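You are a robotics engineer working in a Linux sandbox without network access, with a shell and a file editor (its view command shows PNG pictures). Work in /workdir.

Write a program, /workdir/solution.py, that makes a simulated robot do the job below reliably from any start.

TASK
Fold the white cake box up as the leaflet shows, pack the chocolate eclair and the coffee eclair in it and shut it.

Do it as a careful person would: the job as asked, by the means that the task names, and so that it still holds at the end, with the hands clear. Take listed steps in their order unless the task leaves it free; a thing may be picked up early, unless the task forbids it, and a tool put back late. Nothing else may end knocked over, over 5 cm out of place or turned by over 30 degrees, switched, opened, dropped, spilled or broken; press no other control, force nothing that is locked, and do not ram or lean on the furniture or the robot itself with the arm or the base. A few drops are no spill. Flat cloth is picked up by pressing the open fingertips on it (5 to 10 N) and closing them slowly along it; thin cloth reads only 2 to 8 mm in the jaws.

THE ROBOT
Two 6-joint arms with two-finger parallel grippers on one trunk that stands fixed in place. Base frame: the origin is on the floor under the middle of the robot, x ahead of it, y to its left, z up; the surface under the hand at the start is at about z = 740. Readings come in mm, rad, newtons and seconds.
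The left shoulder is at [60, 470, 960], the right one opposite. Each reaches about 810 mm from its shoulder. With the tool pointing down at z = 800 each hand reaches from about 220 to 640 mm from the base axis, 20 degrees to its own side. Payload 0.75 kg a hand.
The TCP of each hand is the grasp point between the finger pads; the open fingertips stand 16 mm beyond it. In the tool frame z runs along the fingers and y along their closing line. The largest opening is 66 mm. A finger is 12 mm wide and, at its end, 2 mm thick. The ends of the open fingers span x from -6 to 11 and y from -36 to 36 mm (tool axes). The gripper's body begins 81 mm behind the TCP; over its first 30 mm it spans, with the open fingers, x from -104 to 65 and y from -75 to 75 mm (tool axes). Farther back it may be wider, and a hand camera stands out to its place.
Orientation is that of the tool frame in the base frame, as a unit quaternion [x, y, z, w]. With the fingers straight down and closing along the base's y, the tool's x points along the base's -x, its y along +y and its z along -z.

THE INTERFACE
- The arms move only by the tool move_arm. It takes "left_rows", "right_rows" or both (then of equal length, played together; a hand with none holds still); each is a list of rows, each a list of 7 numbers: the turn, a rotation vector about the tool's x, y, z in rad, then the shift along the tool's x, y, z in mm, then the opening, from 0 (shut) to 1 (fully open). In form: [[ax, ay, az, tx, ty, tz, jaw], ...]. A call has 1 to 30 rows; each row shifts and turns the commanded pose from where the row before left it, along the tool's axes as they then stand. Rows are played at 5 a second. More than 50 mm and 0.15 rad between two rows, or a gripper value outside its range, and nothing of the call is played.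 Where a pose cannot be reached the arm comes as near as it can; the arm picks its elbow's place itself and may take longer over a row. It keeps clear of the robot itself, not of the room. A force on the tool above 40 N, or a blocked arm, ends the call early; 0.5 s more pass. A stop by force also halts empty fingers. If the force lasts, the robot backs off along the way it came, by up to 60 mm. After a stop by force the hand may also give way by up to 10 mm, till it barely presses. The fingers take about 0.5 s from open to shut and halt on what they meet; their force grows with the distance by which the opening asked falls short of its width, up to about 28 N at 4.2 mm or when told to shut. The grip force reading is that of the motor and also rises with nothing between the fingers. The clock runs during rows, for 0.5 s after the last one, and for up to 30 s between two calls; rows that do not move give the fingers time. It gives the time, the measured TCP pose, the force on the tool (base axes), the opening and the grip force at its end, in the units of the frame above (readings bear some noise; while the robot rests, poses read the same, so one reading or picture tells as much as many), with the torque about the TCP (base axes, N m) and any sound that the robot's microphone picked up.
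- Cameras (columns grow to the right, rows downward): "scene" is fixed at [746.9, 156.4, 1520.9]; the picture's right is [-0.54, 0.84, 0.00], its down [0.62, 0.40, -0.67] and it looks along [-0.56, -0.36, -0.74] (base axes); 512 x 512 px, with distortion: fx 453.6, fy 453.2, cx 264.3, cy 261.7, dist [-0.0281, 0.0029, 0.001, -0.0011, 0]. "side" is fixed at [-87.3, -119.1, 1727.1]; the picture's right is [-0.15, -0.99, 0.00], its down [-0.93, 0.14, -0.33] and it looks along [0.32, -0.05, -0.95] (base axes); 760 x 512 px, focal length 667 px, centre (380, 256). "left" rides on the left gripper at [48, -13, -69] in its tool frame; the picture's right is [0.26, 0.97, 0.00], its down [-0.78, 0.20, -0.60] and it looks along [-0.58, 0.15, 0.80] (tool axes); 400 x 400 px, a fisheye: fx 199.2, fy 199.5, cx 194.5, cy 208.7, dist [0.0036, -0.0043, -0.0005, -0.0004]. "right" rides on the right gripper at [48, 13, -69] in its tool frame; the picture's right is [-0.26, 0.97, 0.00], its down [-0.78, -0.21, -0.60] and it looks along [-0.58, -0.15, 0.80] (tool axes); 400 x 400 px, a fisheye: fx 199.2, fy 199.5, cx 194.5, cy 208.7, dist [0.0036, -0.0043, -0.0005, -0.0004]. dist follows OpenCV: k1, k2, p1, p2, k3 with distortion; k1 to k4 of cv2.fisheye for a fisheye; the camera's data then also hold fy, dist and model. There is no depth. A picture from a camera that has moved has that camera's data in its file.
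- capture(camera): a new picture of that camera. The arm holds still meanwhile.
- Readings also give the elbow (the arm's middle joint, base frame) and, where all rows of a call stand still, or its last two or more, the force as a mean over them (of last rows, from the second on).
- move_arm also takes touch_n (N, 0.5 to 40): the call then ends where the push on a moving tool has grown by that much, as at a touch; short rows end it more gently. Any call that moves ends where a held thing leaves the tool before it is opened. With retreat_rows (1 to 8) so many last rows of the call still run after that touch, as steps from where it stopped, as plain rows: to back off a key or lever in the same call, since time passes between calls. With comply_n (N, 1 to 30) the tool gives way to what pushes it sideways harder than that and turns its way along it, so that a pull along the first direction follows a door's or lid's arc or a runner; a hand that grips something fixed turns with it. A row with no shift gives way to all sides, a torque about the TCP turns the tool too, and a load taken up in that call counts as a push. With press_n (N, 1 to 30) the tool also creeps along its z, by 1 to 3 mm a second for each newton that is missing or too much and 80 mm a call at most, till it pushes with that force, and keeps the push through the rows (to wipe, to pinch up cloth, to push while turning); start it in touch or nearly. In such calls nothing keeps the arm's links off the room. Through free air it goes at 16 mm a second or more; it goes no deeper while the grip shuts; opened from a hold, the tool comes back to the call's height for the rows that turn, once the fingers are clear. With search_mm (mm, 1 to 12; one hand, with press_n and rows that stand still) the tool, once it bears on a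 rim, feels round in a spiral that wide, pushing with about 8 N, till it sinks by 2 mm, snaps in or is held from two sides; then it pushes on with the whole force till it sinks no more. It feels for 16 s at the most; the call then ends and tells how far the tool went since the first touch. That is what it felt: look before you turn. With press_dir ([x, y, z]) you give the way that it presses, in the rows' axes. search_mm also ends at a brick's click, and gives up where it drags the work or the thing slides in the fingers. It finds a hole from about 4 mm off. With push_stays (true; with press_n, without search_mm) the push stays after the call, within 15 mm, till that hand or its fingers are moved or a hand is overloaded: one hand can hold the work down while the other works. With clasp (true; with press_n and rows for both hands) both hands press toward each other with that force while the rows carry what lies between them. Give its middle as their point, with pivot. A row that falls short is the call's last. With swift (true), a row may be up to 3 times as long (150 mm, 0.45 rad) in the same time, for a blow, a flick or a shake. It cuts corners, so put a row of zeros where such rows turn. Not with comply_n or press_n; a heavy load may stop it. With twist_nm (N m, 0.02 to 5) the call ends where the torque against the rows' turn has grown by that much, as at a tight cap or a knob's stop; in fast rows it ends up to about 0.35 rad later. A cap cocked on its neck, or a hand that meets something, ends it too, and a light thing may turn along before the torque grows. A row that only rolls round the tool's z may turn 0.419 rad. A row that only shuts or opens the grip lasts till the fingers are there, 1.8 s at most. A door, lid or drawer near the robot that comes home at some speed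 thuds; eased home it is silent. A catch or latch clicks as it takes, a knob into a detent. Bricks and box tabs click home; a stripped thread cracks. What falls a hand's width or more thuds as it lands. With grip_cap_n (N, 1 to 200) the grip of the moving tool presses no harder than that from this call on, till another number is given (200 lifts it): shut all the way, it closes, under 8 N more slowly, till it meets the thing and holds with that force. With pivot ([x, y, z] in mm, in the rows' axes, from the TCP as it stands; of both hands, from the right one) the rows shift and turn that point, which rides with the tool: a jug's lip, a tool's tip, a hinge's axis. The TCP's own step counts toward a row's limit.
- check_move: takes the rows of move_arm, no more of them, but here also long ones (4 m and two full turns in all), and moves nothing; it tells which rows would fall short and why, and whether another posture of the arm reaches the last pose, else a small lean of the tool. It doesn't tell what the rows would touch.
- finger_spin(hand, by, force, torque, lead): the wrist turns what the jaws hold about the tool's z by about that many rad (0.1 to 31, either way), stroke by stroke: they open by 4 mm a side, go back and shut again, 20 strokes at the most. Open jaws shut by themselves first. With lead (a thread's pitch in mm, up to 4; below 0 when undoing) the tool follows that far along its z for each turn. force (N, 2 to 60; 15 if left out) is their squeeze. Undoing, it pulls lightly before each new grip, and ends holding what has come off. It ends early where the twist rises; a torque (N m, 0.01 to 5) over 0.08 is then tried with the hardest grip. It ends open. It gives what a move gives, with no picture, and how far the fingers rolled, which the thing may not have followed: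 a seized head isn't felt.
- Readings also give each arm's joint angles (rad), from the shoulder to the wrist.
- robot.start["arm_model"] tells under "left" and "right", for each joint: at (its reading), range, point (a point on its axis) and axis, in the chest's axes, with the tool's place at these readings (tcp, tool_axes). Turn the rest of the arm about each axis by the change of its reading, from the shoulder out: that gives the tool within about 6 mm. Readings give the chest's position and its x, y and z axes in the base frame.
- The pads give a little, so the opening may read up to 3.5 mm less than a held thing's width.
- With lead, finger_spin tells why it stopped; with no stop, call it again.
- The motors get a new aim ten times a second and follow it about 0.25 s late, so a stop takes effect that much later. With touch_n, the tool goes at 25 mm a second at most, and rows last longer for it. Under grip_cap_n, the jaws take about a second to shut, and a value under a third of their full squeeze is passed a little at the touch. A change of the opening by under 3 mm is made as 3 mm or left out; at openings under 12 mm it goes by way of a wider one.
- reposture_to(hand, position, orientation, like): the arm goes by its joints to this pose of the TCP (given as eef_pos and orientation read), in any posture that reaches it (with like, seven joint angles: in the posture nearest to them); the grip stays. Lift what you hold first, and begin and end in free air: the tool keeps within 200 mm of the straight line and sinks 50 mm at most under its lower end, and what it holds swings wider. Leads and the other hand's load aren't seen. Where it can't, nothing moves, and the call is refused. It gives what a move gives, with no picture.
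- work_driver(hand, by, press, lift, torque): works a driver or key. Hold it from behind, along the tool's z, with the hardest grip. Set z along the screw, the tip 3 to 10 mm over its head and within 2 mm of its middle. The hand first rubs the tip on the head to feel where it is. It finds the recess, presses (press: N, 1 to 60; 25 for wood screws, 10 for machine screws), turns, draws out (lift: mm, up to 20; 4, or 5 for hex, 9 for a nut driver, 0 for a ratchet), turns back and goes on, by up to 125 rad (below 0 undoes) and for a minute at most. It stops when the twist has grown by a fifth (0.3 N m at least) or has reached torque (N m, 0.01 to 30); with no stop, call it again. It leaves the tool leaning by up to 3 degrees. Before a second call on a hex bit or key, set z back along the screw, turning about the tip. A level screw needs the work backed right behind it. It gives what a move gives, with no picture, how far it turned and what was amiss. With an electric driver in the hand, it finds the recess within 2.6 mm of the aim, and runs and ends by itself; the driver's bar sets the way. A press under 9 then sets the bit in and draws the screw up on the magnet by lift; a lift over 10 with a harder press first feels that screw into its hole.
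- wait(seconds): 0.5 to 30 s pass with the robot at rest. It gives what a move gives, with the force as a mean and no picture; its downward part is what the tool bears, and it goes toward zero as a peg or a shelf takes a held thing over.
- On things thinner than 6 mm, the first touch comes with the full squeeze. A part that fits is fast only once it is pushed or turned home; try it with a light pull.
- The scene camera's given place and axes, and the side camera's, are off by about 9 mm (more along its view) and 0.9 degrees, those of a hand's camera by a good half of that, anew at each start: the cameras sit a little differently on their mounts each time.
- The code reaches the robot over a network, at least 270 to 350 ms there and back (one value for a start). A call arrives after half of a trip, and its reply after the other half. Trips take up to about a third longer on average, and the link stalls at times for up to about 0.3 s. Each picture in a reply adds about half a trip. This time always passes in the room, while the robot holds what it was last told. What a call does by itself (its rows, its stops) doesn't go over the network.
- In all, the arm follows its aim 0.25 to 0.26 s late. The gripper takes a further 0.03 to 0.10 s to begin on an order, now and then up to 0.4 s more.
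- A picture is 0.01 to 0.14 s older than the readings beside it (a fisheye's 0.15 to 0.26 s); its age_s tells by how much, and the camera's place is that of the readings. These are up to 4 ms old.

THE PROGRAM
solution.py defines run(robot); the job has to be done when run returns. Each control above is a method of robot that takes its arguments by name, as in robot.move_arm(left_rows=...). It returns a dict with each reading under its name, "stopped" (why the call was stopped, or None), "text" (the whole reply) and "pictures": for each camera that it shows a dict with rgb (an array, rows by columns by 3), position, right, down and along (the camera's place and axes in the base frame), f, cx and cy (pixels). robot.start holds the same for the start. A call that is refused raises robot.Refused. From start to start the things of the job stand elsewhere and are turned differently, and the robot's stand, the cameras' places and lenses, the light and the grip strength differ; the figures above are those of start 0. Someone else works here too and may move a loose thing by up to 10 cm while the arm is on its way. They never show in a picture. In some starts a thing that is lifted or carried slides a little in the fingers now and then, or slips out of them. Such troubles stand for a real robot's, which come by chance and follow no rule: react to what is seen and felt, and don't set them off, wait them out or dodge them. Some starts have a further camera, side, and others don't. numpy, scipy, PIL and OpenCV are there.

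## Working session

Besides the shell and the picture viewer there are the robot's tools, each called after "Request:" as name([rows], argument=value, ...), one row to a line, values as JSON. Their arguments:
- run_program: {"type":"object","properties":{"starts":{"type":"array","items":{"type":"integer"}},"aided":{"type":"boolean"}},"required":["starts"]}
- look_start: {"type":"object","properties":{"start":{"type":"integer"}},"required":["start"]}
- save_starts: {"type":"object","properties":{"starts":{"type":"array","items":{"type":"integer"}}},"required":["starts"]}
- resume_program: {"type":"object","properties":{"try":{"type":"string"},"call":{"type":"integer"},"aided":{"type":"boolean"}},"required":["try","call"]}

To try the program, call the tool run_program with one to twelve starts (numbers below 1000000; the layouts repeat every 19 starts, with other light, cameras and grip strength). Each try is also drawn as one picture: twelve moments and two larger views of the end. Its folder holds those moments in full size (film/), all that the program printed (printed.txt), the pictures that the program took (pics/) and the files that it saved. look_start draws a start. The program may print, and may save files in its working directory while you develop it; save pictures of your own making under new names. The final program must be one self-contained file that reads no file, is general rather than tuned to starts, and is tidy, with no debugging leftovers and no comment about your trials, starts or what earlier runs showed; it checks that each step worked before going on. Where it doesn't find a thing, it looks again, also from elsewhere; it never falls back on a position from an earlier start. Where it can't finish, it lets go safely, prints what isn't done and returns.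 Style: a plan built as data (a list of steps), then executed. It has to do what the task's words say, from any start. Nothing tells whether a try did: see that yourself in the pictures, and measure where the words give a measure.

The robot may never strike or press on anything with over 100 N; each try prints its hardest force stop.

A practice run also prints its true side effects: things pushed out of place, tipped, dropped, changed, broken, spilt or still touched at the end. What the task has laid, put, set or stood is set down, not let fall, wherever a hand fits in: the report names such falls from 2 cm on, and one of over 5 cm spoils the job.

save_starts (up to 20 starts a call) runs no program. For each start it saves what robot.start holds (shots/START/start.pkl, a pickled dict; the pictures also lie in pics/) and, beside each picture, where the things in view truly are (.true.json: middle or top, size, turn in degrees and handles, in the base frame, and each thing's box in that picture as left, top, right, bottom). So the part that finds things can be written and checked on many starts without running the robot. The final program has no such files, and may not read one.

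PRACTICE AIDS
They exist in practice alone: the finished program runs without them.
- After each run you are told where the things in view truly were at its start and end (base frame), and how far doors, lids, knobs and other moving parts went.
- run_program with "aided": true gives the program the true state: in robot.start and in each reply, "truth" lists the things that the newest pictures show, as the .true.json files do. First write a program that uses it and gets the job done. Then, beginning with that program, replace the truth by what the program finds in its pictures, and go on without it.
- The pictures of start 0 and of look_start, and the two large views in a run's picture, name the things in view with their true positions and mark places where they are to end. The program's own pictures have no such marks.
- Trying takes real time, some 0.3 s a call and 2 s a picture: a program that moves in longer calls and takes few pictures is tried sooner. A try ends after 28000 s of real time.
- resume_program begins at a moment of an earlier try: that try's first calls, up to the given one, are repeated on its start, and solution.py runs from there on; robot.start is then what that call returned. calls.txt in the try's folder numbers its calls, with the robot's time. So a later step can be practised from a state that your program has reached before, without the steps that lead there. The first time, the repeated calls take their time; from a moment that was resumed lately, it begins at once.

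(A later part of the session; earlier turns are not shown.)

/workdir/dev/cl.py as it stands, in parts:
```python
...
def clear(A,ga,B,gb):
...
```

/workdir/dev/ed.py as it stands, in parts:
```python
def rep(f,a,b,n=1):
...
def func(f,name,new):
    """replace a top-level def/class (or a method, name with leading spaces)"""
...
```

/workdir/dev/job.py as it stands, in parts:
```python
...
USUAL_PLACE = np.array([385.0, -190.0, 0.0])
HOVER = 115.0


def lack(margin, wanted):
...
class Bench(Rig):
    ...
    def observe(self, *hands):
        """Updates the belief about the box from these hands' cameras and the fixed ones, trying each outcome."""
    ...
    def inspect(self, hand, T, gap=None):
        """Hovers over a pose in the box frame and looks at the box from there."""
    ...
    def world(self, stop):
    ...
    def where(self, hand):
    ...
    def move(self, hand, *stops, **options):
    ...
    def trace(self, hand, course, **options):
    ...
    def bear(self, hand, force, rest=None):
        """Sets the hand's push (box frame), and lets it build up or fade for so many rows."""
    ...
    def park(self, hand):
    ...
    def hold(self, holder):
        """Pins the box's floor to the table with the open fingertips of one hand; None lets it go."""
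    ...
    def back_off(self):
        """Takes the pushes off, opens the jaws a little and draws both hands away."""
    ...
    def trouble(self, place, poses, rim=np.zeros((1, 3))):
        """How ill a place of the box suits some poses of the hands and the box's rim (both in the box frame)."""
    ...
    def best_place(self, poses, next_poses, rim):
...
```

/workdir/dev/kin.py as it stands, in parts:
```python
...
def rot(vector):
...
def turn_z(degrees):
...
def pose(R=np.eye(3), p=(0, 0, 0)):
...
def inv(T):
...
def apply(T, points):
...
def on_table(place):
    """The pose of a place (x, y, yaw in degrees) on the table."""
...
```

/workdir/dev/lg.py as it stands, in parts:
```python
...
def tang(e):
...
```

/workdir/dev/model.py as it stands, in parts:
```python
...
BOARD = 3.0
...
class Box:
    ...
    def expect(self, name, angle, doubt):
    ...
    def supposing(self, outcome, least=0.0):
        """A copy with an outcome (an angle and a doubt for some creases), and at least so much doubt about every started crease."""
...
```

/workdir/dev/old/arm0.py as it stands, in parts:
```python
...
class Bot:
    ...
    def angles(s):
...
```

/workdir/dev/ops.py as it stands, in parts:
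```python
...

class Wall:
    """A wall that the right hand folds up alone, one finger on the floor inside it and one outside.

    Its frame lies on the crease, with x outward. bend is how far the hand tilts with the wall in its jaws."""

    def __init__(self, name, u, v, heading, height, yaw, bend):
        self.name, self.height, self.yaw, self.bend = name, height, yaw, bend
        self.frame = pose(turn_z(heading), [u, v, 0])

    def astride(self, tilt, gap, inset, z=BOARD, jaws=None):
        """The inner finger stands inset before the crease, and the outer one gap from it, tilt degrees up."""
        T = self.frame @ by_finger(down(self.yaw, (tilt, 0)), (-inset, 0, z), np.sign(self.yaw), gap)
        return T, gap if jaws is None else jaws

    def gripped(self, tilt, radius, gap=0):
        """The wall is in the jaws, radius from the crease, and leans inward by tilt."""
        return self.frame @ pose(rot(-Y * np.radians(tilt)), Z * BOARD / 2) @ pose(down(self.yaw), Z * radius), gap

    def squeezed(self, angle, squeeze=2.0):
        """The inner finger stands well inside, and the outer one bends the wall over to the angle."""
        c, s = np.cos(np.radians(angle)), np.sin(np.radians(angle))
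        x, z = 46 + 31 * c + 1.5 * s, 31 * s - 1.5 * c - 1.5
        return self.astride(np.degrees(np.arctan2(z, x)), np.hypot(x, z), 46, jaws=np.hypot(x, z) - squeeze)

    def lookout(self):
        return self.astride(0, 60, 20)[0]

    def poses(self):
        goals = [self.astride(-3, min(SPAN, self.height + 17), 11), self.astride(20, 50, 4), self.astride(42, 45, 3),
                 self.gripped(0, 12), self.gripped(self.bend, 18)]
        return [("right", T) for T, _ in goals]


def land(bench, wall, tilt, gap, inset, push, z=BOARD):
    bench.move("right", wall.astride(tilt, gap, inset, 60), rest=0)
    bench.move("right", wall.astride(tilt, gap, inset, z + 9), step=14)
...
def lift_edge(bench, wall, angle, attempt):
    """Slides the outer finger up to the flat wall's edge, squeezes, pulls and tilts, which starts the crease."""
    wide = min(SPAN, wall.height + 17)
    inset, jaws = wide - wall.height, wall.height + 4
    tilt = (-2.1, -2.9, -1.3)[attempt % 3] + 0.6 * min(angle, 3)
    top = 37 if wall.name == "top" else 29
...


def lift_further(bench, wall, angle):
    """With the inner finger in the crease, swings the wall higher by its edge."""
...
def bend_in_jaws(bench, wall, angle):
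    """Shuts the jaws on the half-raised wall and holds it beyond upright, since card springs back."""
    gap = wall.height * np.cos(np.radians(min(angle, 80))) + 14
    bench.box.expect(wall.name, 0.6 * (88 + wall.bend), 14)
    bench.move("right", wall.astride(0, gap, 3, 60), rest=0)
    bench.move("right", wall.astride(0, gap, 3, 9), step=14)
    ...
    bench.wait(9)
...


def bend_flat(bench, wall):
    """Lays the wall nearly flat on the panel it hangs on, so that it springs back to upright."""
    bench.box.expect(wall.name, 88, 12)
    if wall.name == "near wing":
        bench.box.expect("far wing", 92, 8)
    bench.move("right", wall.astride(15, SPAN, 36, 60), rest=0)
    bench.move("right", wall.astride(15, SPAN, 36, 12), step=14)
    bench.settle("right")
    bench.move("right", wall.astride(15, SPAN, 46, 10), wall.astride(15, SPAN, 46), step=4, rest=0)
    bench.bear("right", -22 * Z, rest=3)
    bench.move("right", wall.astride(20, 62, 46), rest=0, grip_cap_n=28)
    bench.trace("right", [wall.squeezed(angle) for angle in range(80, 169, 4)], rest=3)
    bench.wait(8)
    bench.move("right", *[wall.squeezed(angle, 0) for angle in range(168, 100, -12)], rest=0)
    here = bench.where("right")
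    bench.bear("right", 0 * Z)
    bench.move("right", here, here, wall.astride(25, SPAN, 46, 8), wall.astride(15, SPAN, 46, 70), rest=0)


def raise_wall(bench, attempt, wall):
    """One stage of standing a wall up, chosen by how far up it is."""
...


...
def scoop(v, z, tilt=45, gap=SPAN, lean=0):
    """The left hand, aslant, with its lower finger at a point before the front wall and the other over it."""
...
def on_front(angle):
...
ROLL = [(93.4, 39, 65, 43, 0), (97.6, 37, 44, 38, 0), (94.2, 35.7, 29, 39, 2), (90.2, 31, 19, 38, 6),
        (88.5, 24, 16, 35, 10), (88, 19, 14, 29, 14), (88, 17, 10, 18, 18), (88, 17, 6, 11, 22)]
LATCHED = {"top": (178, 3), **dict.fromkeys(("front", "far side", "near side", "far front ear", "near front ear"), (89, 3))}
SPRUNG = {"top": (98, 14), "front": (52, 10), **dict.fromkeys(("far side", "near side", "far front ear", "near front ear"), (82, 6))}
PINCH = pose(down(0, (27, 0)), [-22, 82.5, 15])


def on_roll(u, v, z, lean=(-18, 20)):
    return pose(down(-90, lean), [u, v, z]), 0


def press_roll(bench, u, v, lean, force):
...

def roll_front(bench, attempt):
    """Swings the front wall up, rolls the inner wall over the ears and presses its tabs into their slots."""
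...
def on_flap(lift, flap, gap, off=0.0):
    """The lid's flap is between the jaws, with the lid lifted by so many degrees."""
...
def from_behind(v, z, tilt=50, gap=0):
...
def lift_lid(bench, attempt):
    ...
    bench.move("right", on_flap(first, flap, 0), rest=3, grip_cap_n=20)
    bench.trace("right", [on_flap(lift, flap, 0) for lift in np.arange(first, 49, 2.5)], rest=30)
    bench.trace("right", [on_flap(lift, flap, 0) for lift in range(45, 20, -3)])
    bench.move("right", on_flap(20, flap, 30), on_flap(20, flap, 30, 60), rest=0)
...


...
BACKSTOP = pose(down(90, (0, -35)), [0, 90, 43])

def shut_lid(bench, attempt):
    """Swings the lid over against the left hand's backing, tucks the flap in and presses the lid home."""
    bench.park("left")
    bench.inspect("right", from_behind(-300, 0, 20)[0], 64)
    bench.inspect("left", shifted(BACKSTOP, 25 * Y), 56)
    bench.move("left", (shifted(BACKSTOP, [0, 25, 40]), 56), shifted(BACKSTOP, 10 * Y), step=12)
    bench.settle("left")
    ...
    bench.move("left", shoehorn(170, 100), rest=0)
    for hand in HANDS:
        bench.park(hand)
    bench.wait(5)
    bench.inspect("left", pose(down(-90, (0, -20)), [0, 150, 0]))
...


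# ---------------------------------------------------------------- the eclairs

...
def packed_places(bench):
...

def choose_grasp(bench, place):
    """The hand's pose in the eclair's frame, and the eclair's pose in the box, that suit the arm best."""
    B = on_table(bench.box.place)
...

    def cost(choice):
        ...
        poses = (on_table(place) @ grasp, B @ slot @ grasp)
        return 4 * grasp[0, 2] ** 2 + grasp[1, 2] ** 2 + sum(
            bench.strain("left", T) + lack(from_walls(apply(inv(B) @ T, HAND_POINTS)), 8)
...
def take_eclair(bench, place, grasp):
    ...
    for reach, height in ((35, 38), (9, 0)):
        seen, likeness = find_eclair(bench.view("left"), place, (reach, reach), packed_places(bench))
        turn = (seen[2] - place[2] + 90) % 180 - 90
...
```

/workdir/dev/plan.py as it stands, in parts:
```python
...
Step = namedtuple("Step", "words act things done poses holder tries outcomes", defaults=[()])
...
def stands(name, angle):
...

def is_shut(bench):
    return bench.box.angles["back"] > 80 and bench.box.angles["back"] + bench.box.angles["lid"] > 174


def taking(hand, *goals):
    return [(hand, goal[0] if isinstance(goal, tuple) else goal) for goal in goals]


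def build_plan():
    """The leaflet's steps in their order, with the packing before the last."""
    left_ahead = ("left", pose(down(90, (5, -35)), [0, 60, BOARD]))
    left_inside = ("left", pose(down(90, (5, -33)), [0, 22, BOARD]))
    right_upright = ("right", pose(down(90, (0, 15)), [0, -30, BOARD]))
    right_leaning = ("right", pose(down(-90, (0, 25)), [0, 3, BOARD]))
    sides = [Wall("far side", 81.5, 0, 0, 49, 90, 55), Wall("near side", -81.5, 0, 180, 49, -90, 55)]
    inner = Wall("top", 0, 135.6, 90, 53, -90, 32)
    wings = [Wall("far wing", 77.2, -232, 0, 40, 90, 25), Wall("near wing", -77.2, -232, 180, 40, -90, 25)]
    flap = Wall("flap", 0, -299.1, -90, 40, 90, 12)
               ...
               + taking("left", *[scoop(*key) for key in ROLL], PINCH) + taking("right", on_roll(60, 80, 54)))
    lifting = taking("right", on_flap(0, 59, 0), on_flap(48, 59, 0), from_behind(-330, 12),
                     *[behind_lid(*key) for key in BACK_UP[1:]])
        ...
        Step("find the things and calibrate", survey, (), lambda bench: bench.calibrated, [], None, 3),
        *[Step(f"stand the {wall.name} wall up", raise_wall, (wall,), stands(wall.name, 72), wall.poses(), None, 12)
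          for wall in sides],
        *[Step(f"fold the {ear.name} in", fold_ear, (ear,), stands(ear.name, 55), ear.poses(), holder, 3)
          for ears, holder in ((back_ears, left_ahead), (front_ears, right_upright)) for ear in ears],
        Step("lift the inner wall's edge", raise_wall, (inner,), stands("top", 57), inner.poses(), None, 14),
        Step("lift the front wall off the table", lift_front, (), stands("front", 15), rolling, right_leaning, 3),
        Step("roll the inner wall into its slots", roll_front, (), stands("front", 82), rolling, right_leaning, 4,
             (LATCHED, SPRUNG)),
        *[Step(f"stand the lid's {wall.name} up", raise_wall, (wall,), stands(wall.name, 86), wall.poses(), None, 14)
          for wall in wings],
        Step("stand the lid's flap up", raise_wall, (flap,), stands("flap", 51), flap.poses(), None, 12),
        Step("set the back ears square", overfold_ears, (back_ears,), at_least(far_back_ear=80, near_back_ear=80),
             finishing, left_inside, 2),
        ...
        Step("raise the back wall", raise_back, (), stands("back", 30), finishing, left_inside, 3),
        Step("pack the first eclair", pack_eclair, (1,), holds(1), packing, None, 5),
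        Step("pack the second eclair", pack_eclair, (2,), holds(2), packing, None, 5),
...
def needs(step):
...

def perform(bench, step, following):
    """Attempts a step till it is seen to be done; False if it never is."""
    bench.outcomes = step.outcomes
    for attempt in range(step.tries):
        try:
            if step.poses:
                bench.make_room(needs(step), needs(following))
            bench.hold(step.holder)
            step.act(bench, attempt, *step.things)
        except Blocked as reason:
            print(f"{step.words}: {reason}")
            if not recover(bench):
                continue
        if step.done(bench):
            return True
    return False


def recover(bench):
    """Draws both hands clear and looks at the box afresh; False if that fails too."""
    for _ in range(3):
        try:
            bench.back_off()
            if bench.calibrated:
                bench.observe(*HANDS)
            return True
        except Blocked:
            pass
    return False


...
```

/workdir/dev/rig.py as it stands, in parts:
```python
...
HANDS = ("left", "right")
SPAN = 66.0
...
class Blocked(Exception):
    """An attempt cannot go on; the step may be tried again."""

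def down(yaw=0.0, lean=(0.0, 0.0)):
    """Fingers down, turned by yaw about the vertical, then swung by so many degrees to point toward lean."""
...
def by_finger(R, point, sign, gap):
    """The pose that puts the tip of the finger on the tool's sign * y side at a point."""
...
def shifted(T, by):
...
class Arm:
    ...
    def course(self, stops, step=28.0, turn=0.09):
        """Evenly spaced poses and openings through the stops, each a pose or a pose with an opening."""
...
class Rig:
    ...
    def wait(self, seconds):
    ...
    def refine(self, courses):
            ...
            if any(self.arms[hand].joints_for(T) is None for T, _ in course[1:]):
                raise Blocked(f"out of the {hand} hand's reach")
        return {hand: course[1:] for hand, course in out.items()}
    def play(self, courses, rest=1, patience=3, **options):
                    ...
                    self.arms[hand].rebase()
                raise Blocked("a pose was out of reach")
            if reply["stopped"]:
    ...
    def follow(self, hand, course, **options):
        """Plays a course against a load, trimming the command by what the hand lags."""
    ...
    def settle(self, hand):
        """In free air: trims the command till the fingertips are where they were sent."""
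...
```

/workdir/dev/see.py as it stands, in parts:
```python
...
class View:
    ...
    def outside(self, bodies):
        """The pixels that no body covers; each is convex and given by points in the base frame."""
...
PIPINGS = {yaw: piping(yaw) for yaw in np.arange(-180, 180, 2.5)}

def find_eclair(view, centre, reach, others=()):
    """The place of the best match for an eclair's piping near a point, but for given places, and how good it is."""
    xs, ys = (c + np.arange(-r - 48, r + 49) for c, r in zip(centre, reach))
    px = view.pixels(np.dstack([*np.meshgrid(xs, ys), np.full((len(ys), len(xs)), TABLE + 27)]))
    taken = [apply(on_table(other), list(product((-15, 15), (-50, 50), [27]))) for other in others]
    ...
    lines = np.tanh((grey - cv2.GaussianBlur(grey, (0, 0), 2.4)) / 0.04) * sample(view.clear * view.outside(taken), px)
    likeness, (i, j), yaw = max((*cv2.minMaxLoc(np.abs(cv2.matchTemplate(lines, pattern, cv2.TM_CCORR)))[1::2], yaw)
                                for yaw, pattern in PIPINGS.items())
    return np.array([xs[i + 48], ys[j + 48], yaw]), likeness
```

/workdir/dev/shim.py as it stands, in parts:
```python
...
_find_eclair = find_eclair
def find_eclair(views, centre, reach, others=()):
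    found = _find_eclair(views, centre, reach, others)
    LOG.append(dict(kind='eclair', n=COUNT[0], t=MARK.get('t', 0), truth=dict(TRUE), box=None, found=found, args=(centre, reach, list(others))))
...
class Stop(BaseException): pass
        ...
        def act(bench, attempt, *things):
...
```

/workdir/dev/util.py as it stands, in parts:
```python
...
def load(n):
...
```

```bash
cd /workdir/dev && cat > /tmp/e1.py <<'EOF'
exec(open('/workdir/dev/ed.py').read())
func('ops','Wall','''
class Wall:
    """A wall that the right hand folds up alone, one finger on the floor inside it and one outside.

    Its frame lies on the crease, with x outward. bend is how far the hand tilts with the wall in its jaws, and
    peak, if any, the angle to which the wall is laid over after that."""

    def __init__(self, name, u, v, heading, height, yaw, bend, peak=None):
        self.name, self.height, self.yaw, self.bend, self.peak = name, height, yaw, bend, peak
        self.frame, self.wide = pose(turn_z(heading), [u, v, 0]), min(SPAN, height + 17)
        self.times_bent = 0

    def astride(self, tilt, gap, inset, z=BOARD, jaws=None):
        """The inner finger stands inset before the crease, and the outer one gap from it, tilt degrees up."""
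        T = self.frame @ by_finger(down(self.yaw, (tilt, 0)), (-inset, 0, z), np.sign(self.yaw), gap)
        return T, gap if jaws is None else jaws

    def gripped(self, tilt, radius, gap=0):
        """The wall is in the jaws, radius from the crease, and leans inward by tilt."""
        return self.frame @ pose(rot(-Y * np.radians(tilt)), Z * BOARD / 2) @ pose(down(self.yaw), Z * radius), gap

    def squeezed(self, angle, squeeze=2.0):
        """The inner finger stands well inside, and the outer one bends the wall over to the angle."""
        c, s = np.cos(np.radians(angle)), np.sin(np.radians(angle))
        x, z = 46 + 31 * c + 1.5 * s, 31 * s - 1.5 * c - 1.5
        return self.astride(np.degrees(np.arctan2(z, x)), np.hypot(x, z), 46, jaws=np.hypot(x, z) - squeeze)

    def lookout(self):
        return self.astride(0, 60, 20)[0]

    def poses(self):
        goals = [self.astride(-6, self.wide, self.wide - self.height - 7), self.astride(20, 50, 4), self.astride(42, 45, 3),
                 self.gripped(0, 12), self.gripped(self.bend, 18)]
        return [("right", T) for T, _ in goals + ([self.squeezed(130)] if self.peak else [])]
''')
rep('ops','''    wide = min(SPAN, wall.height + 17)
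    inset, jaws = wide - wall.height, wall.height + 4
''','''    wide, inset, jaws = wall.wide, wall.wide - wall.height, wall.height + 4
''')
rep('ops','''    gap = wall.height * np.cos(np.radians(min(angle, 80))) + 14
''','''    gap = wall.height * np.cos(np.radians(min(angle, 80))) + 14
    wall.times_bent += 1
''')
func('ops','bend_flat','''
def bend_flat(bench, wall):
    """Lays the wall far over the panel it hangs on, so that it springs back to upright."""
    inset = 56 - wall.height / 2
    bench.box.expect(wall.name, 88, 12)
    if wall.name == "near wing":
        bench.box.expect("far wing", 92, 8)
    bench.move("right", wall.astride(15, SPAN, inset, 60), rest=0)
    bench.move("right", wall.astride(15, SPAN, inset, 12), step=14)
    bench.settle("right")
    bench.move("right", wall.astride(15, SPAN, 46, 10), wall.astride(15, SPAN, 46), step=4, rest=0)
    bench.bear("right", -22 * Z, rest=3)
    bench.move("right", wall.astride(20, 62, 46), rest=0, grip_cap_n=28)
    bench.trace("right", [wall.squeezed(angle) for angle in np.linspace(80, wall.peak, 23)], rest=3)
    bench.wait(8)
    bench.move("right", *[wall.squeezed(angle, 0) for angle in np.linspace(wall.peak, 108, 6)], rest=0)
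    here = bench.where("right")
    bench.bear("right", 0 * Z)
    bench.move("right", here, here, wall.astride(25, SPAN, 46, 8), wall.astride(15, SPAN, 46, 70), rest=0)
''')
func('ops','raise_wall','''
def raise_wall(bench, attempt, wall, goal):
    """One stage of standing a wall up, chosen by how far up it is."""
    bench.park("left")
    bench.inspect("right", wall.lookout(), SPAN)
    angle = max(0.0, bench.box.angles[wall.name])
    if angle >= goal:
        return
    if angle < 13:
        lift_edge(bench, wall, angle, attempt)
    elif angle < 39:
        lift_further(bench, wall, angle)
    elif wall.peak and angle > 63 - 6 * wall.times_bent:
        bend_flat(bench, wall)
    else:
        bend_in_jaws(bench, wall, angle)
    bench.inspect("right", wall.lookout(), SPAN)
''')
rep('plan','''[Wall("far side", 81.5, 0, 0, 49, 90, 55), Wall("near side", -81.5, 0, 180, 49, -90, 55)]''','''[Wall("far side", 81.5, 0, 0, 49, 90, 25, 152), Wall("near side", -81.5, 0, 180, 49, -90, 25, 152)]''')
rep('plan','''40, 90, 25), Wall("near wing", -77.2, -232, 180, 40, -90, 25)]''','''40, 90, 25, 168), Wall("near wing", -77.2, -232, 180, 40, -90, 25, 168)]''')
rep('plan','''pose(down(90, (0, 15)), [0, -30, BOARD]))''','''pose(down(-90, (0, 25)), [0, -25, BOARD]))''')
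rep('plan','''        *[Step(f"stand the {wall.name} wall up", raise_wall, (wall,), stands(wall.name, 72), wall.poses(), None, 12)
          for wall in sides],
''','''        *[raising(f"stand the {wall.name} wall up", wall, 79) for wall in sides],
''')
rep('plan','''        Step("lift the inner wall's edge", raise_wall, (inner,), stands("top", 57), inner.poses(), None, 14),
''','''        raising("lift the inner wall's edge", inner, 57),
''')
rep('plan','''        *[Step(f"stand the lid's {wall.name} up", raise_wall, (wall,), stands(wall.name, 86), wall.poses(), None, 14)
          for wall in wings],
        Step("stand the lid's flap up", raise_wall, (flap,), stands("flap", 51), flap.poses(), None, 12),
''','''        *[raising(f"stand the lid's {wall.name} up", wall, 86) for wall in wings],
        raising("stand the lid's flap up", flap, 51),
''')
rep('plan','''def build_plan():''','''def raising(words, wall, angle):
    return Step(words, raise_wall, (wall, angle), stands(wall.name, angle), wall.poses(), None, 22)


def build_plan():''')
EOF
python /tmp/e1.py && python mk.py && python cl.py
cat > /tmp/a.py <<'EOF'
exec(open('/workdir/dev/lg.py').read().split("if __name__")[0])
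for d in sorted(glob.glob('/workdir/runs/077_*')):
    L=pickle.load(open(d+'/log.pkl','rb')); out=''
    for e in L:
        if e['kind']=='acted' and e['step'] in (9,15) and e['done']:
            t=tang(e); out+=' | '+' '.join(f"{t[k]:.0f}/{e['box']['angles'][k]:.0f}" for k in ('far side','near side','far front ear','near front ear','front','top'))
    print(d[-3:],out)
EOF
python /tmp/a.py; cat util.py | head -40
```

```text
far back ear [(90, 77, 'rail', 'cam'), (105, 64, 'rail', 'cam'), (115, 64, 'rail', 'cam'), (125, 62, 'cam', 'cam'), (135, 53, 'cam', 'cam')]
near back ear [(90, 77, 'rail', 'cam'), (105, 62, 'rail', 'cam'), (115, 58, 'rail', 'cam'), (125, 48, 'backcam', 'cam'), (135, 34, 'backcam', 'cam')]
far front ear [(90, 69, 'rail', 'cam'), (105, 59, 'rail', 'cam'), (115, 53, 'cam', 'cam'), (125, 43, 'cam', 'cam'), (135, 36, 'cam', 'cam')]
near front ear [(90, 69, 'rail', 'cam'), (105, 55, 'finger', 'cam'), (115, 47, 'finger', 'cam'), (125, 44, 'backcam', 'cam'), (135, 32, 'backcam', 'cam')]
[(50, 'finger', 'cam'), (51, 'finger', 'cam'), (36, 'finger', 'cam'), (22, 'finger', 'cam'), (14, 'rail', 'cam'), (10, 'rail', 'cam'), (6, 'rail', 'cam'), (4, 'rail', 'cam')] (np.float64(13.228823783726135), 'rail', 'cam')
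(np.float64(2.0413506932826353), 'backcam', 'rail') (np.float64(26.32383243333036), 'backcam', 'finger')
120  | 90/89 90/91 90/89 90/89 89/89 179/183 | 89/88 89/89 90/96 90/98 89/91 179/177
121  | 89/89 89/89 90/89 90/89 89/89 179/178 | 89/89 89/89 90/89 90/88 90/89 179/177
122  | 77/77 74/76 79/79 70/75 42/81 88/183
123  | 89/89 89/89 90/89 90/89 89/88 179/179 | 89/89 89/89 90/93 90/91 89/89 179/188
124  | 90/89 90/90 90/89 90/89 89/88 179/178 | 90/89 90/90 90/87 90/88 89/91 179/164
125  | 90/89 90/90 90/89 90/89 89/90 179/180 | 90/90 90/91 90/90 90/89 89/90 179/177
126  | 89/89 89/89 90/89 90/89 89/91 179/179 | 89/89 89/88 90/92 90/96 90/90 179/173
127  | 89/88 89/89 90/89 90/89 89/88 179/178 | 89/89 89/89 90/94 90/91 90/89 179/176
128  | 89/89 89/89 90/89 90/89 89/89 179/178 | 89/89 89/89 90/92 90/89 90/89 179/175
129  | 89/88 89/89 90/89 90/89 89/89 179/180 | 89/89 89/89 90/93 90/89 89/88 179/176
130  | 89/87 89/89 90/89 90/89 89/89 179/178 | 89/89 89/88 90/103 90/95 90/91 179/160
131  | 89/88 89/89 90/89 90/89 89/89 179/183 | 89/85 89/101 90/82 90/92 90/60 179/177
import pickle,glob,json,sys,time,os
from scipy.spatial import cKDTree
for _f in 'kin cam model rig see calib job ops plan'.split(): exec(open(f'/workdir/dev/{_f}.py').read())
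np.set_printoptions(suppress=True,linewidth=200,precision=1)
def rundir(n):
    a=str(n).split('.'); return sorted(glob.glob(f'/workdir/runs/{int(a[0]):03d}_'+(f'start{a[1]}' if len(a)>1 else '*')))[0]
def load(n): return pickle.load(open(rundir(n)+'/log.pkl','rb'))
def pics(n): return [l for l in load(n) if l['kind']=='pic']
def truth(s):
    things={}
    for f in glob.glob(f'/workdir/shots/{s}/pics/*.true.json'):
        for t in json.load(open(f))['things']: things[t['name'].replace('white cake box ','')]=t
    return things
def start(s): return pickle.load(open(f'/workdir/shots/{s}/start.pkl','rb'))
def tplace(b,add=180): return np.array([b['centre'][0],b['centre'][1],(b['yaw']+add+180)%360-180])
def rectify(p,T,u0,u1,v0,v1,s=2,z=3):
    U,V=np.meshgrid(np.arange(u1,u0,-1/s),np.arange(v1,v0,-1/s),indexing='ij')
    px=project(p,apply(T,np.stack([U,V,U*0+z],-1))).astype('f4')
    return cv2.remap(p['rgb'][:,:,::-1].copy(),px[...,0],px[...,1],cv2.INTER_CUBIC)
def overlay(v,box,S=1.0,white=False):
    im=v.picture['rgb'][:,:,::-1].copy() if not white else cv2.cvtColor((127+127*v.white).astype('u1'),cv2.COLOR_GRAY2BGR)
    im=cv2.resize(im,None,fx=S,fy=S,interpolation=cv2.INTER_CUBIC)
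    i,_,px,n=silhouette(v,box)
    if len(px):
        o,f=find_edges(v,px,n,2)
        for q,ok in zip(px,f): cv2.circle(im,tuple(((q+.5)*S-.5).round().astype(int)),1,(0,200,0) if ok else (0,0,255),-1)
    return im
def sheet(ims,cols,size=None):
    size=size or ims[0].shape[0]
    def sq(a):
        m=(a.shape[1]-a.shape[0])//2; a=a[:,m:m+a.shape[0]]; return cv2.resize(a,(size,size),interpolation=cv2.INTER_AREA)
    ims=[sq(a) for a in ims]
    while len(ims)%cols: ims.append(ims[0]*0)
    cv2.imwrite('/workdir/v/m.png',np.vstack([np.hstack(ims[i:i+cols]) for i in range(0,len(ims),cols)]))
_D={}
def load(n):
    d=rundir(n); L=pickle.load(open(d+'/log.pkl','rb')); files=sorted((f for f in glob.glob(d+'/pics/*.png') if not os.path.basename(f).startswith('000_')),key=lambda f:int(os.path.basename(f).split('_')[0]))
    P=[e for e in L if e['kind']=='pic']
    for e,f in zip(P,files[-len(P):] if P else []): e['file']=f
    return L
```

```bash
cd /workdir/dev && cat > /tmp/a.py <<'EOF'
exec(open('/workdir/dev/cl.py').read().split("if __name__")[0])
for lean in (27,32,36):
  for u in (-22,-30):
    P=pose(down(0,(lean,0)),[u,82.5,15])
    print(lean,u,[(l,int(clear(P,8,*on_roll(60,80,54,l))[0]),int(clear(P,8,*on_roll(60,80,68,l))[0])) for l in ((-18,20),(-18,26),(-24,20),(-24,26),(-18,30))])
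for v in (3,-5,-12):
    H=pose(down(-90,(0,25)),[0,v,BOARD]); print(v,[int(clear(*scoop(*k),H,50)[0]) for k in ROLL], int(clear(PINCH,8,H,50)[0]))
EOF
python /tmp/a.py; python lg.py 77.121 s 9 9 | cut -c1-200 | head -60
```

```text
27 -22 [((-18, 20), 2, 5), ((-18, 26), 2, 6), ((-24, 20), 10, 17), ((-24, 26), 13, 19), ((-18, 30), 8, 9)]
27 -30 [((-18, 20), 5, 11), ((-18, 26), 7, 13), ((-24, 20), 17, 23), ((-24, 26), 19, 25), ((-18, 30), 10, 15)]
32 -22 [((-18, 20), 8, 15), ((-18, 26), 10, 17), ((-24, 20), 20, 27), ((-24, 26), 21, 28), ((-18, 30), 12, 18)]
32 -30 [((-18, 20), 14, 21), ((-18, 26), 16, 23), ((-24, 20), 26, 34), ((-24, 26), 28, 35), ((-18, 30), 17, 24)]
36 -22 [((-18, 20), 15, 23), ((-18, 26), 16, 24), ((-24, 20), 26, 34), ((-24, 26), 28, 36), ((-18, 30), 18, 25)]
36 -30 [((-18, 20), 21, 29), ((-18, 26), 22, 30), ((-24, 20), 33, 41), ((-24, 26), 35, 42), ((-18, 30), 24, 31)]
3 [50, 51, 36, 22, 14, 10, 6, 4] 13
-5 [57, 59, 43, 30, 22, 17, 12, 7] 13
-12 [64, 65, 50, 37, 28, 23, 18, 13] 13
[482] 1021s 9.0 roll the inner wall into i | fs=89 ns=89 ffe=90 nfe=90 fr=89 top=179 | 357,-140,-4  s3  OK
```

```bash
cd /workdir/dev && python ro.py 77 | sed -E 's/\[[^]]*\]//g; s/ +/ /g' ; python le.py 77 | cut -c1-200 | tail -30
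```

```text
120@472 dp-2,-1,0 S P90/181** P90/179 => 89/179 
121@482 dp-4,-1,0 S S P90/180** P90/180 => 89/179 
122@385 dp-4,-3,-0 S S => 94/89 stopped in row 6 (left hand): the force on the too
123@475 dp-1,-0,-0 P90/180** P90/179 => 89/179 
124@422 dp-3,-0,-0 S P89/161 P89/163 P89/165 P89/168 P89/172 => 52/111 
124@510 dp-1,-0,0 S ** P90/180 P90/179 => 89/179 
125@443 dp-2,-1,-0 P89/169** P90/180 P89/179 => 89/179 
126@545 dp-1,-1,0 S S => 88/136 stopped in row 2 (left hand): the held thing left 
126@587 dp-1,2,0 S S => 91/117 stopped in row 3 (left hand): the held thing left 
126@630 dp-1,2,0 S P90/180** P90/180 => 89/179 
127@559 dp-2,1,0 S P90/180** P90/180 => 89/179 
128@430 dp-3,1,-0 S S P90/134 P90/150 P90/149 P90/146 P90/151 P90/148 => 54/87 
128@530 dp-2,1,-1 S S P90/180** P90/180 => 89/179 
129@447 dp-2,-1,-0 S S S => 92/92 stopped in row 6 (left hand): the force on the too
129@486 dp-1,-1,-0 S S P90/180 P90/180** P90/180 => 89/179 
130@417 dp-3,-1,0 S S => 91/100 stopped in row 7 (left hand): the force on the too
130@459 dp-3,1,1 S P90/180** P90/180 => 89/179 
131@438 dp-4,-0,0 S S P90/180** P90/180 => 89/179 
far side 120 -0>7(w65,54) 7>44(w63,56)|121 0>28(w66,52)|122 0>28(w65,52)|123 0>0(w66,53) 0>8(w62,52) 8>31(w65,51)|124 -0>8(w65,52) 8>44(w65,54)|125 -0>3(w65,51) 3>40(w63,55)|126 -0>8(w65,51) 8>43(w65,
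near side 120 1>39(w59,56)|121 0>39(w58,55)|122 0>40(w64,57)|123 0>40(w65,56)|124 1>40(w60,56)|125 1>38(w61,54)|126 1>28(w66,52) 8>48(w64,57)|127 1>39(w58,55)|128 1>41(w61,57)|129 1>40(w60,56)|130 1>4
top 120 -0>1(w64,54) 1>25(w59,54) 2>4(w66,54) 3>25(w65,55) 2>52(w66,59)|121 0>52(w63,58)|122 -0>51(w64,57)|123 -0>25(w66,55) 6>31(w65,55) 10>57(w65,56)|124 -0>47(w65,58) 12>61(w65,57)|125 -0>46(w63,58
far wing 120 0>30(w57,42)|121 0>29(w57,44)|122 0>30(w57,43)|123 0>1(w58,42) 0>40(w56,48)|124 0>29(w57,44)|125 0>9(w56,44) 9>42(w56,45)|126 0>29(w57,44)|127 0>0(w57,41) 0>30(w55,40)|128 0>29(w57,43)|12
near wing 120 0>1(w57,44) 1>1(w57,42) 0>0(w57,43) 0>8(w57,42) 8>26(w57,42) 11>43(w57,46)|121 0>39(w57,46)|122 0>1(w57,43) 1>1(w57,43) 1>38(w57,49)|123 1>1(w57,44) 1>39(w57,47)|124 0>0(w57,43) 0>29(w58
flap 120 1>5(w57,41) 5>32(w57,41)|121 1>41(w57,48)|122 1>40(w57,47)|123 0>40(w57,48)|124 0>29(w56,42) 10>51(w57,46)|125 1>39(w57,46)|126 0>40(w57,48)|127 1>42(w57,49)|128 0>42(w57,48)|129 0>40(w57,47)
```

```bash
cd /workdir/dev && cat > /tmp/e2.py <<'EOF'
exec(open('/workdir/dev/ed.py').read())
rep('rig','''def down(yaw''','''class OutOfReach(Blocked):
    """A hand cannot take a pose with the box where it lies."""


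def down(yaw''')
rep('rig','''raise Blocked(f"out of the {hand} hand's reach")''','''raise OutOfReach(f"out of the {hand} hand's reach")''')
rep('rig','''raise Blocked("a pose was out of reach")''','''raise OutOfReach("a pose was out of reach")''')
func('job','    make_room','''
    def make_room(self, poses, next_poses, slack):
        """Moves the box, if it lies worse for these poses of the hands than it could, by more than the slack."""
        rim = apply(inv(on_table(self.box.place)), self.box.rim())[::3]
        if self.trouble(self.box.place, poses) < 1.5 * slack:
            return
        place = self.best_place(poses, next_poses or poses, rim)
        for slack in (slack, SLACK, SLACK):
            if self.trouble(self.box.place, poses) < max(1.5 * slack, self.trouble(place, poses) + slack):
                return
            self.hold(None)
            self.park("left")
            (self.carry if self.box.angles["far side"] > 70 else self.drag)(on_table(place))
''')
rep('job','''HOVER = 115.0
''','''HOVER = 115.0
SLACK = 0.3
''')
func('plan','perform','''
def perform(bench, step, following):
    """Attempts a step till it is seen to be done; False if it never is."""
    bench.outcomes, slack = step.outcomes, SLACK
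    for attempt in range(step.tries):
        try:
            if step.poses:
                bench.make_room(needs(step), needs(following), slack)
            slack = SLACK
            bench.hold(step.holder)
            step.act(bench, attempt, *step.things)
            if step.done(bench):
                return True
        except Blocked as reason:
            print(f"{step.words}: {reason}")
            slack = 0.01 if isinstance(reason, OutOfReach) else SLACK
            recover(bench)
    return False
''')
func('plan','recover','''
def recover(bench):
    """Draws both hands clear and looks at the box afresh."""
    for _ in range(3):
        try:
            bench.back_off()
            if bench.calibrated:
                bench.observe(*HANDS)
            return
        except Blocked as reason:
            print(f"drawing back: {reason}")
''')
rep('plan','''[0, 3, BOARD]))''','''[0, -8, BOARD]))''')
rep('plan','''roll_front, (), stands("front", 82), rolling''','''roll_front, (), is_latched, rolling''')
rep('plan','''right_leaning, 4,
             (LATCHED''','''right_leaning, 6,
             (LATCHED''')
func('plan','is_shut','')
rep('ops','''PINCH = pose(down(0, (27, 0)), [-22, 82.5, 15])''','''PINCH = pose(down(0, (30, 0)), [-26, 82.5, 15])''')
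rep('ops','''def on_roll(u, v, z, lean=(-18, 20)):''','''def on_roll(u, v, z, lean=(-20, 20)):''')
func('ops','roll_front','''
def roll_over(bench):
    """The left hand swings the front wall up and rolls the inner wall over the ears; the right presses it home."""
    front, clicks = bench.box.angles["front"], bench.clicks
    first = max(5.0, front - 14)
    v, z = 99 + 49 * np.cos(np.radians(front)), max(4.5, 38 * np.sin(np.radians(first)))
    bench.box.expect("front", 35, 12)
    bench.box.expect("top", 68, 8)
    bench.move("left", scoop(v + 45, z + 45), rest=0, grip_cap_n=200)
    bench.move("left", scoop(v + 6, z + 6), step=12)
    bench.settle("left")
    bench.move("left", scoop(v, z), on_front(first), step=3)
    bench.follow("left", [bench.world(on_front(angle)) for angle in np.arange(first, 83, 3)], patience=1)
    for key in ROLL:
        bench.follow("left", bench.arms["left"].course([bench.world(scoop(*key))], 2, 0.025), patience=1)
    bench.move("left", (PINCH, 8), step=2, turn=0.03, rest=4)
    bench.box = bench.box.supposing({**LATCHED, "top": (166, 6)})
    bench.bear("right", 0 * Z, rest=2)
    bench.holder = None
    bench.move("right", shifted(bench.where("right"), [0, -20, 70]), rest=0)
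    bench.bear("left", -8 * Z, rest=2)
    for v in (80, 78, 82, 76, 80):
        bench.move("right", on_roll(60, 50, 110), rest=3)
        bench.observe("right")
        press_roll(bench, 60, v, (-20, 20), 31)
        if bench.clicks > clicks:
            break
    bench.move("right", on_roll(30, -40, HOVER), rest=0)
    bench.bear("left", 0 * Z, rest=2)
    bench.move("left", (shifted(bench.where("left"), 6 * Y), SPAN), rest=6)


def is_latched(bench):
    return bench.box.angles["front"] > 82 and bench.clicks > 0


def roll_front(bench, attempt):
    """Rolls the front wall unless it stands, and presses on it till both tabs have clicked."""
    bench.inspect("left", scoop(170, 0)[0], SPAN)
    if bench.box.angles["front"] < 80:
        roll_over(bench)
    bench.park("left")
    bench.hold(None)
    for u in (0, 45, -45):
        bench.inspect("right", on_roll(0, 80, 0, (0, -4))[0], 0)
        if bench.box.angles["front"] < 80 or u and bench.clicks > 1:
            break
        press_roll(bench, u, 80, (0, -4), 27)
    bench.inspect("right", on_roll(0, 80, 0, (0, -4))[0])
    if is_latched(bench):
        bench.box = bench.box.supposing({name: (angle, 0) for name, (angle, _) in LATCHED.items()})
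''')
s=open('/workdir/dev/ops.py').read()
a=s.index('def shut_lid'); b=s.index('# ---------------------------------------------------------------- the eclairs')
body=s[a:b]
body=body.replace('''def shut_lid(bench, attempt):
    """Swings the lid over against the left hand's backing, tucks the flap in and presses the lid home."""
    bench.park("left")
    bench.inspect("right", from_behind(-300, 0, 20)[0], 64)
    bench.inspect("left", shifted(BACKSTOP, 25 * Y), 56)
''','''def swing_lid(bench):
    """Swings the lid over against the left hand's backing, tucks the flap in and presses the lid home."""
''').replace('''    for hand in HANDS:
        bench.park(hand)
''','''

def is_shut(bench):
    return bench.box.angles["back"] > 80 and bench.box.angles["back"] + bench.box.angles["lid"] > 174


def shut_lid(bench, attempt):
    """Shuts the lid unless it is shut, and looks whether it stays so with the hands clear."""
    bench.park("left")
    bench.inspect("right", from_behind(-300, 0, 20)[0], 64)
    bench.inspect("left", shifted(BACKSTOP, 25 * Y), 56)
    if not is_shut(bench):
        swing_lid(bench)
    for hand in HANDS:
        bench.park(hand)
''')
open('/workdir/dev/ops.py','w').write(s[:a]+body+s[b:])
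rep('see','''def find_eclair(view, centre, reach, others=()):
    """The place of the best match for an eclair's piping near a point, but for given places, and how good it is."""
    xs, ys = (c + np.arange(-r - 48, r + 49) for c, r in zip(centre, reach))
''','''def find_eclair(view, centre, reach, others=(), pull=0.0):
    """The place of the best match for an eclair's piping near a point, but for given places, and how good it is.

    Each millimetre from the point counts so much (pull) against a match."""
    xs, ys = (c + np.arange(-r - 48, r + 49) for c, r in zip(centre, reach))
    penalty = pull * np.hypot(*np.meshgrid(xs[48:-48] - centre[0], ys[48:-48] - centre[1]))
''')
rep('see','''    likeness, (i, j), yaw = max((*cv2.minMaxLoc(np.abs(cv2.matchTemplate(lines, pattern, cv2.TM_CCORR)))[1::2], yaw)
                                for yaw, pattern in PIPINGS.items())
    return np.array([xs[i + 48], ys[j + 48], yaw]), likeness
''','''    merit, (i, j), yaw = max((*cv2.minMaxLoc(np.abs(cv2.matchTemplate(lines, pattern, cv2.TM_CCORR)) - penalty)[1::2], yaw)
                             for yaw, pattern in PIPINGS.items())
    return np.array([xs[i + 48], ys[j + 48], yaw]), merit + penalty[j, i]
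''')
rep('ops','''place, (reach, reach), packed_places(bench))''','''place, (reach, reach), packed_places(bench), 0.004)''')
rep('ops','''def choose_grasp(bench, place):
    """The hand's pose in the eclair's frame, and the eclair's pose in the box, that suit the arm best."""''','''def choose_grasp(bench, place, slant):
    """The hand's pose in the eclair's frame, about so aslant, and the eclair's pose in the box, that suit the arm."""''')
rep('ops','''4 * grasp[0, 2] ** 2 + grasp[1, 2] ** 2 + sum(''','''4 * grasp[0, 2] ** 2 + (grasp[1, 2] - slant) ** 2 + sum(''')
rep('ops','''choose_grasp(bench, place)
''','''choose_grasp(bench, place, (0.0, 0.35, -0.35)[attempt % 3])
''')
rep('plan','''packing, None, 5)''','''packing, None, 7)''',2)
rep('ops','''np.arange(first, 49, 2.5)], rest=30)
    bench.trace("right", [on_flap(lift, flap, 0) for lift in range(45, 20, -3)])''','''np.linspace(first, 54, 22)], rest=30)
    bench.trace("right", [on_flap(lift, flap, 0) for lift in range(51, 20, -3)])''')
rep('plan','''on_flap(48, 59, 0)''','''on_flap(54, 59, 0)''')
rep('shim','''def find_eclair(views, centre, reach, others=()):
    found = _find_eclair(views, centre, reach, others)''','''def find_eclair(views, centre, reach, others=(), pull=0.0):
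    found = _find_eclair(views, centre, reach, others, pull)''')
EOF
python /tmp/e2.py && python mk.py flags=halfside && sed -n '/^def holds/,/^def taking/p' plan.py && cat te.py | head -30
```

```text
def holds(count):
    return lambda bench: len(bench.packed) >= count


def taking(hand, *goals):
import os; os.environ['OMP_NUM_THREADS']='1'; os.environ['OPENBLAS_NUM_THREADS']='1'
exec(open('/workdir/dev/ec.py').read().split("if __name__")[0]); cv2.setNumThreads(1)
from multiprocessing import Pool
AMP=4.6; PIPINGS={yaw: piping(yaw) for yaw in np.arange(-180, 180, 2.5)} if 'LEN' in globals() else PIPINGS
def cases(key):
    L=load(key); dB=pickle.loads([e for e in L if e['kind']=='attempt'][-1]['state'])['mark'].get('dB',np.eye(4)); seen=set(); out=[]
    for i,e in enumerate(L):
        if e['kind']=='eclair':
            p=[x for x in L[:i] if x['kind']=='pic'][-1]
            sig=(tuple((p['arms']['left']['q']*8).round()),str([t['centre'][0]//9 for n,t in p['truth'].items() if 'eclair' in n]))
            if sig in seen: continue
            seen.add(sig); out.append((p,e['args'],{n[:3]:place_of(dB@on_table(tplace(t,0))) for n,t in p['truth'].items() if 'eclair' in n}))
    return out
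def work(key):
    out=key
    for p,(cen,reach,_),tr in cases(key):
        v=mkview(p); got=[]; out+=f" | {p['n']}r{reach[0]}"; t0=time.process_time()
        for k in range(3 if reach[0]>30 else 1):
            f,s=find_eclair(v,cen,np.maximum(reach,35),got); got.append(f)
            n,t=min(tr.items(),key=lambda t:np.linalg.norm(t[1][:2]-f[:2])); x=place_of(inv(on_table(t))@on_table(f)); x[2]=(x[2]+90)%180-90
            ok=np.hypot(*x[:2])<30; out+=f" {s*100:.0f}"+(f"{n[:3]}"+(f"({x[0]:.0f},{x[1]:.0f},{x[2]:.0f})" if abs(x).max()>6 else '') if ok else '-')
            if not ok: break
    return out
if __name__=='__main__':
    with Pool(2) as p:
        for r in p.imap(work,[f"{int(sys.argv[1])}.{d.split('start')[1]}" for d in sorted(glob.glob(f'/workdir/runs/{int(sys.argv[1]):03d}_*'))]): print(r)
```

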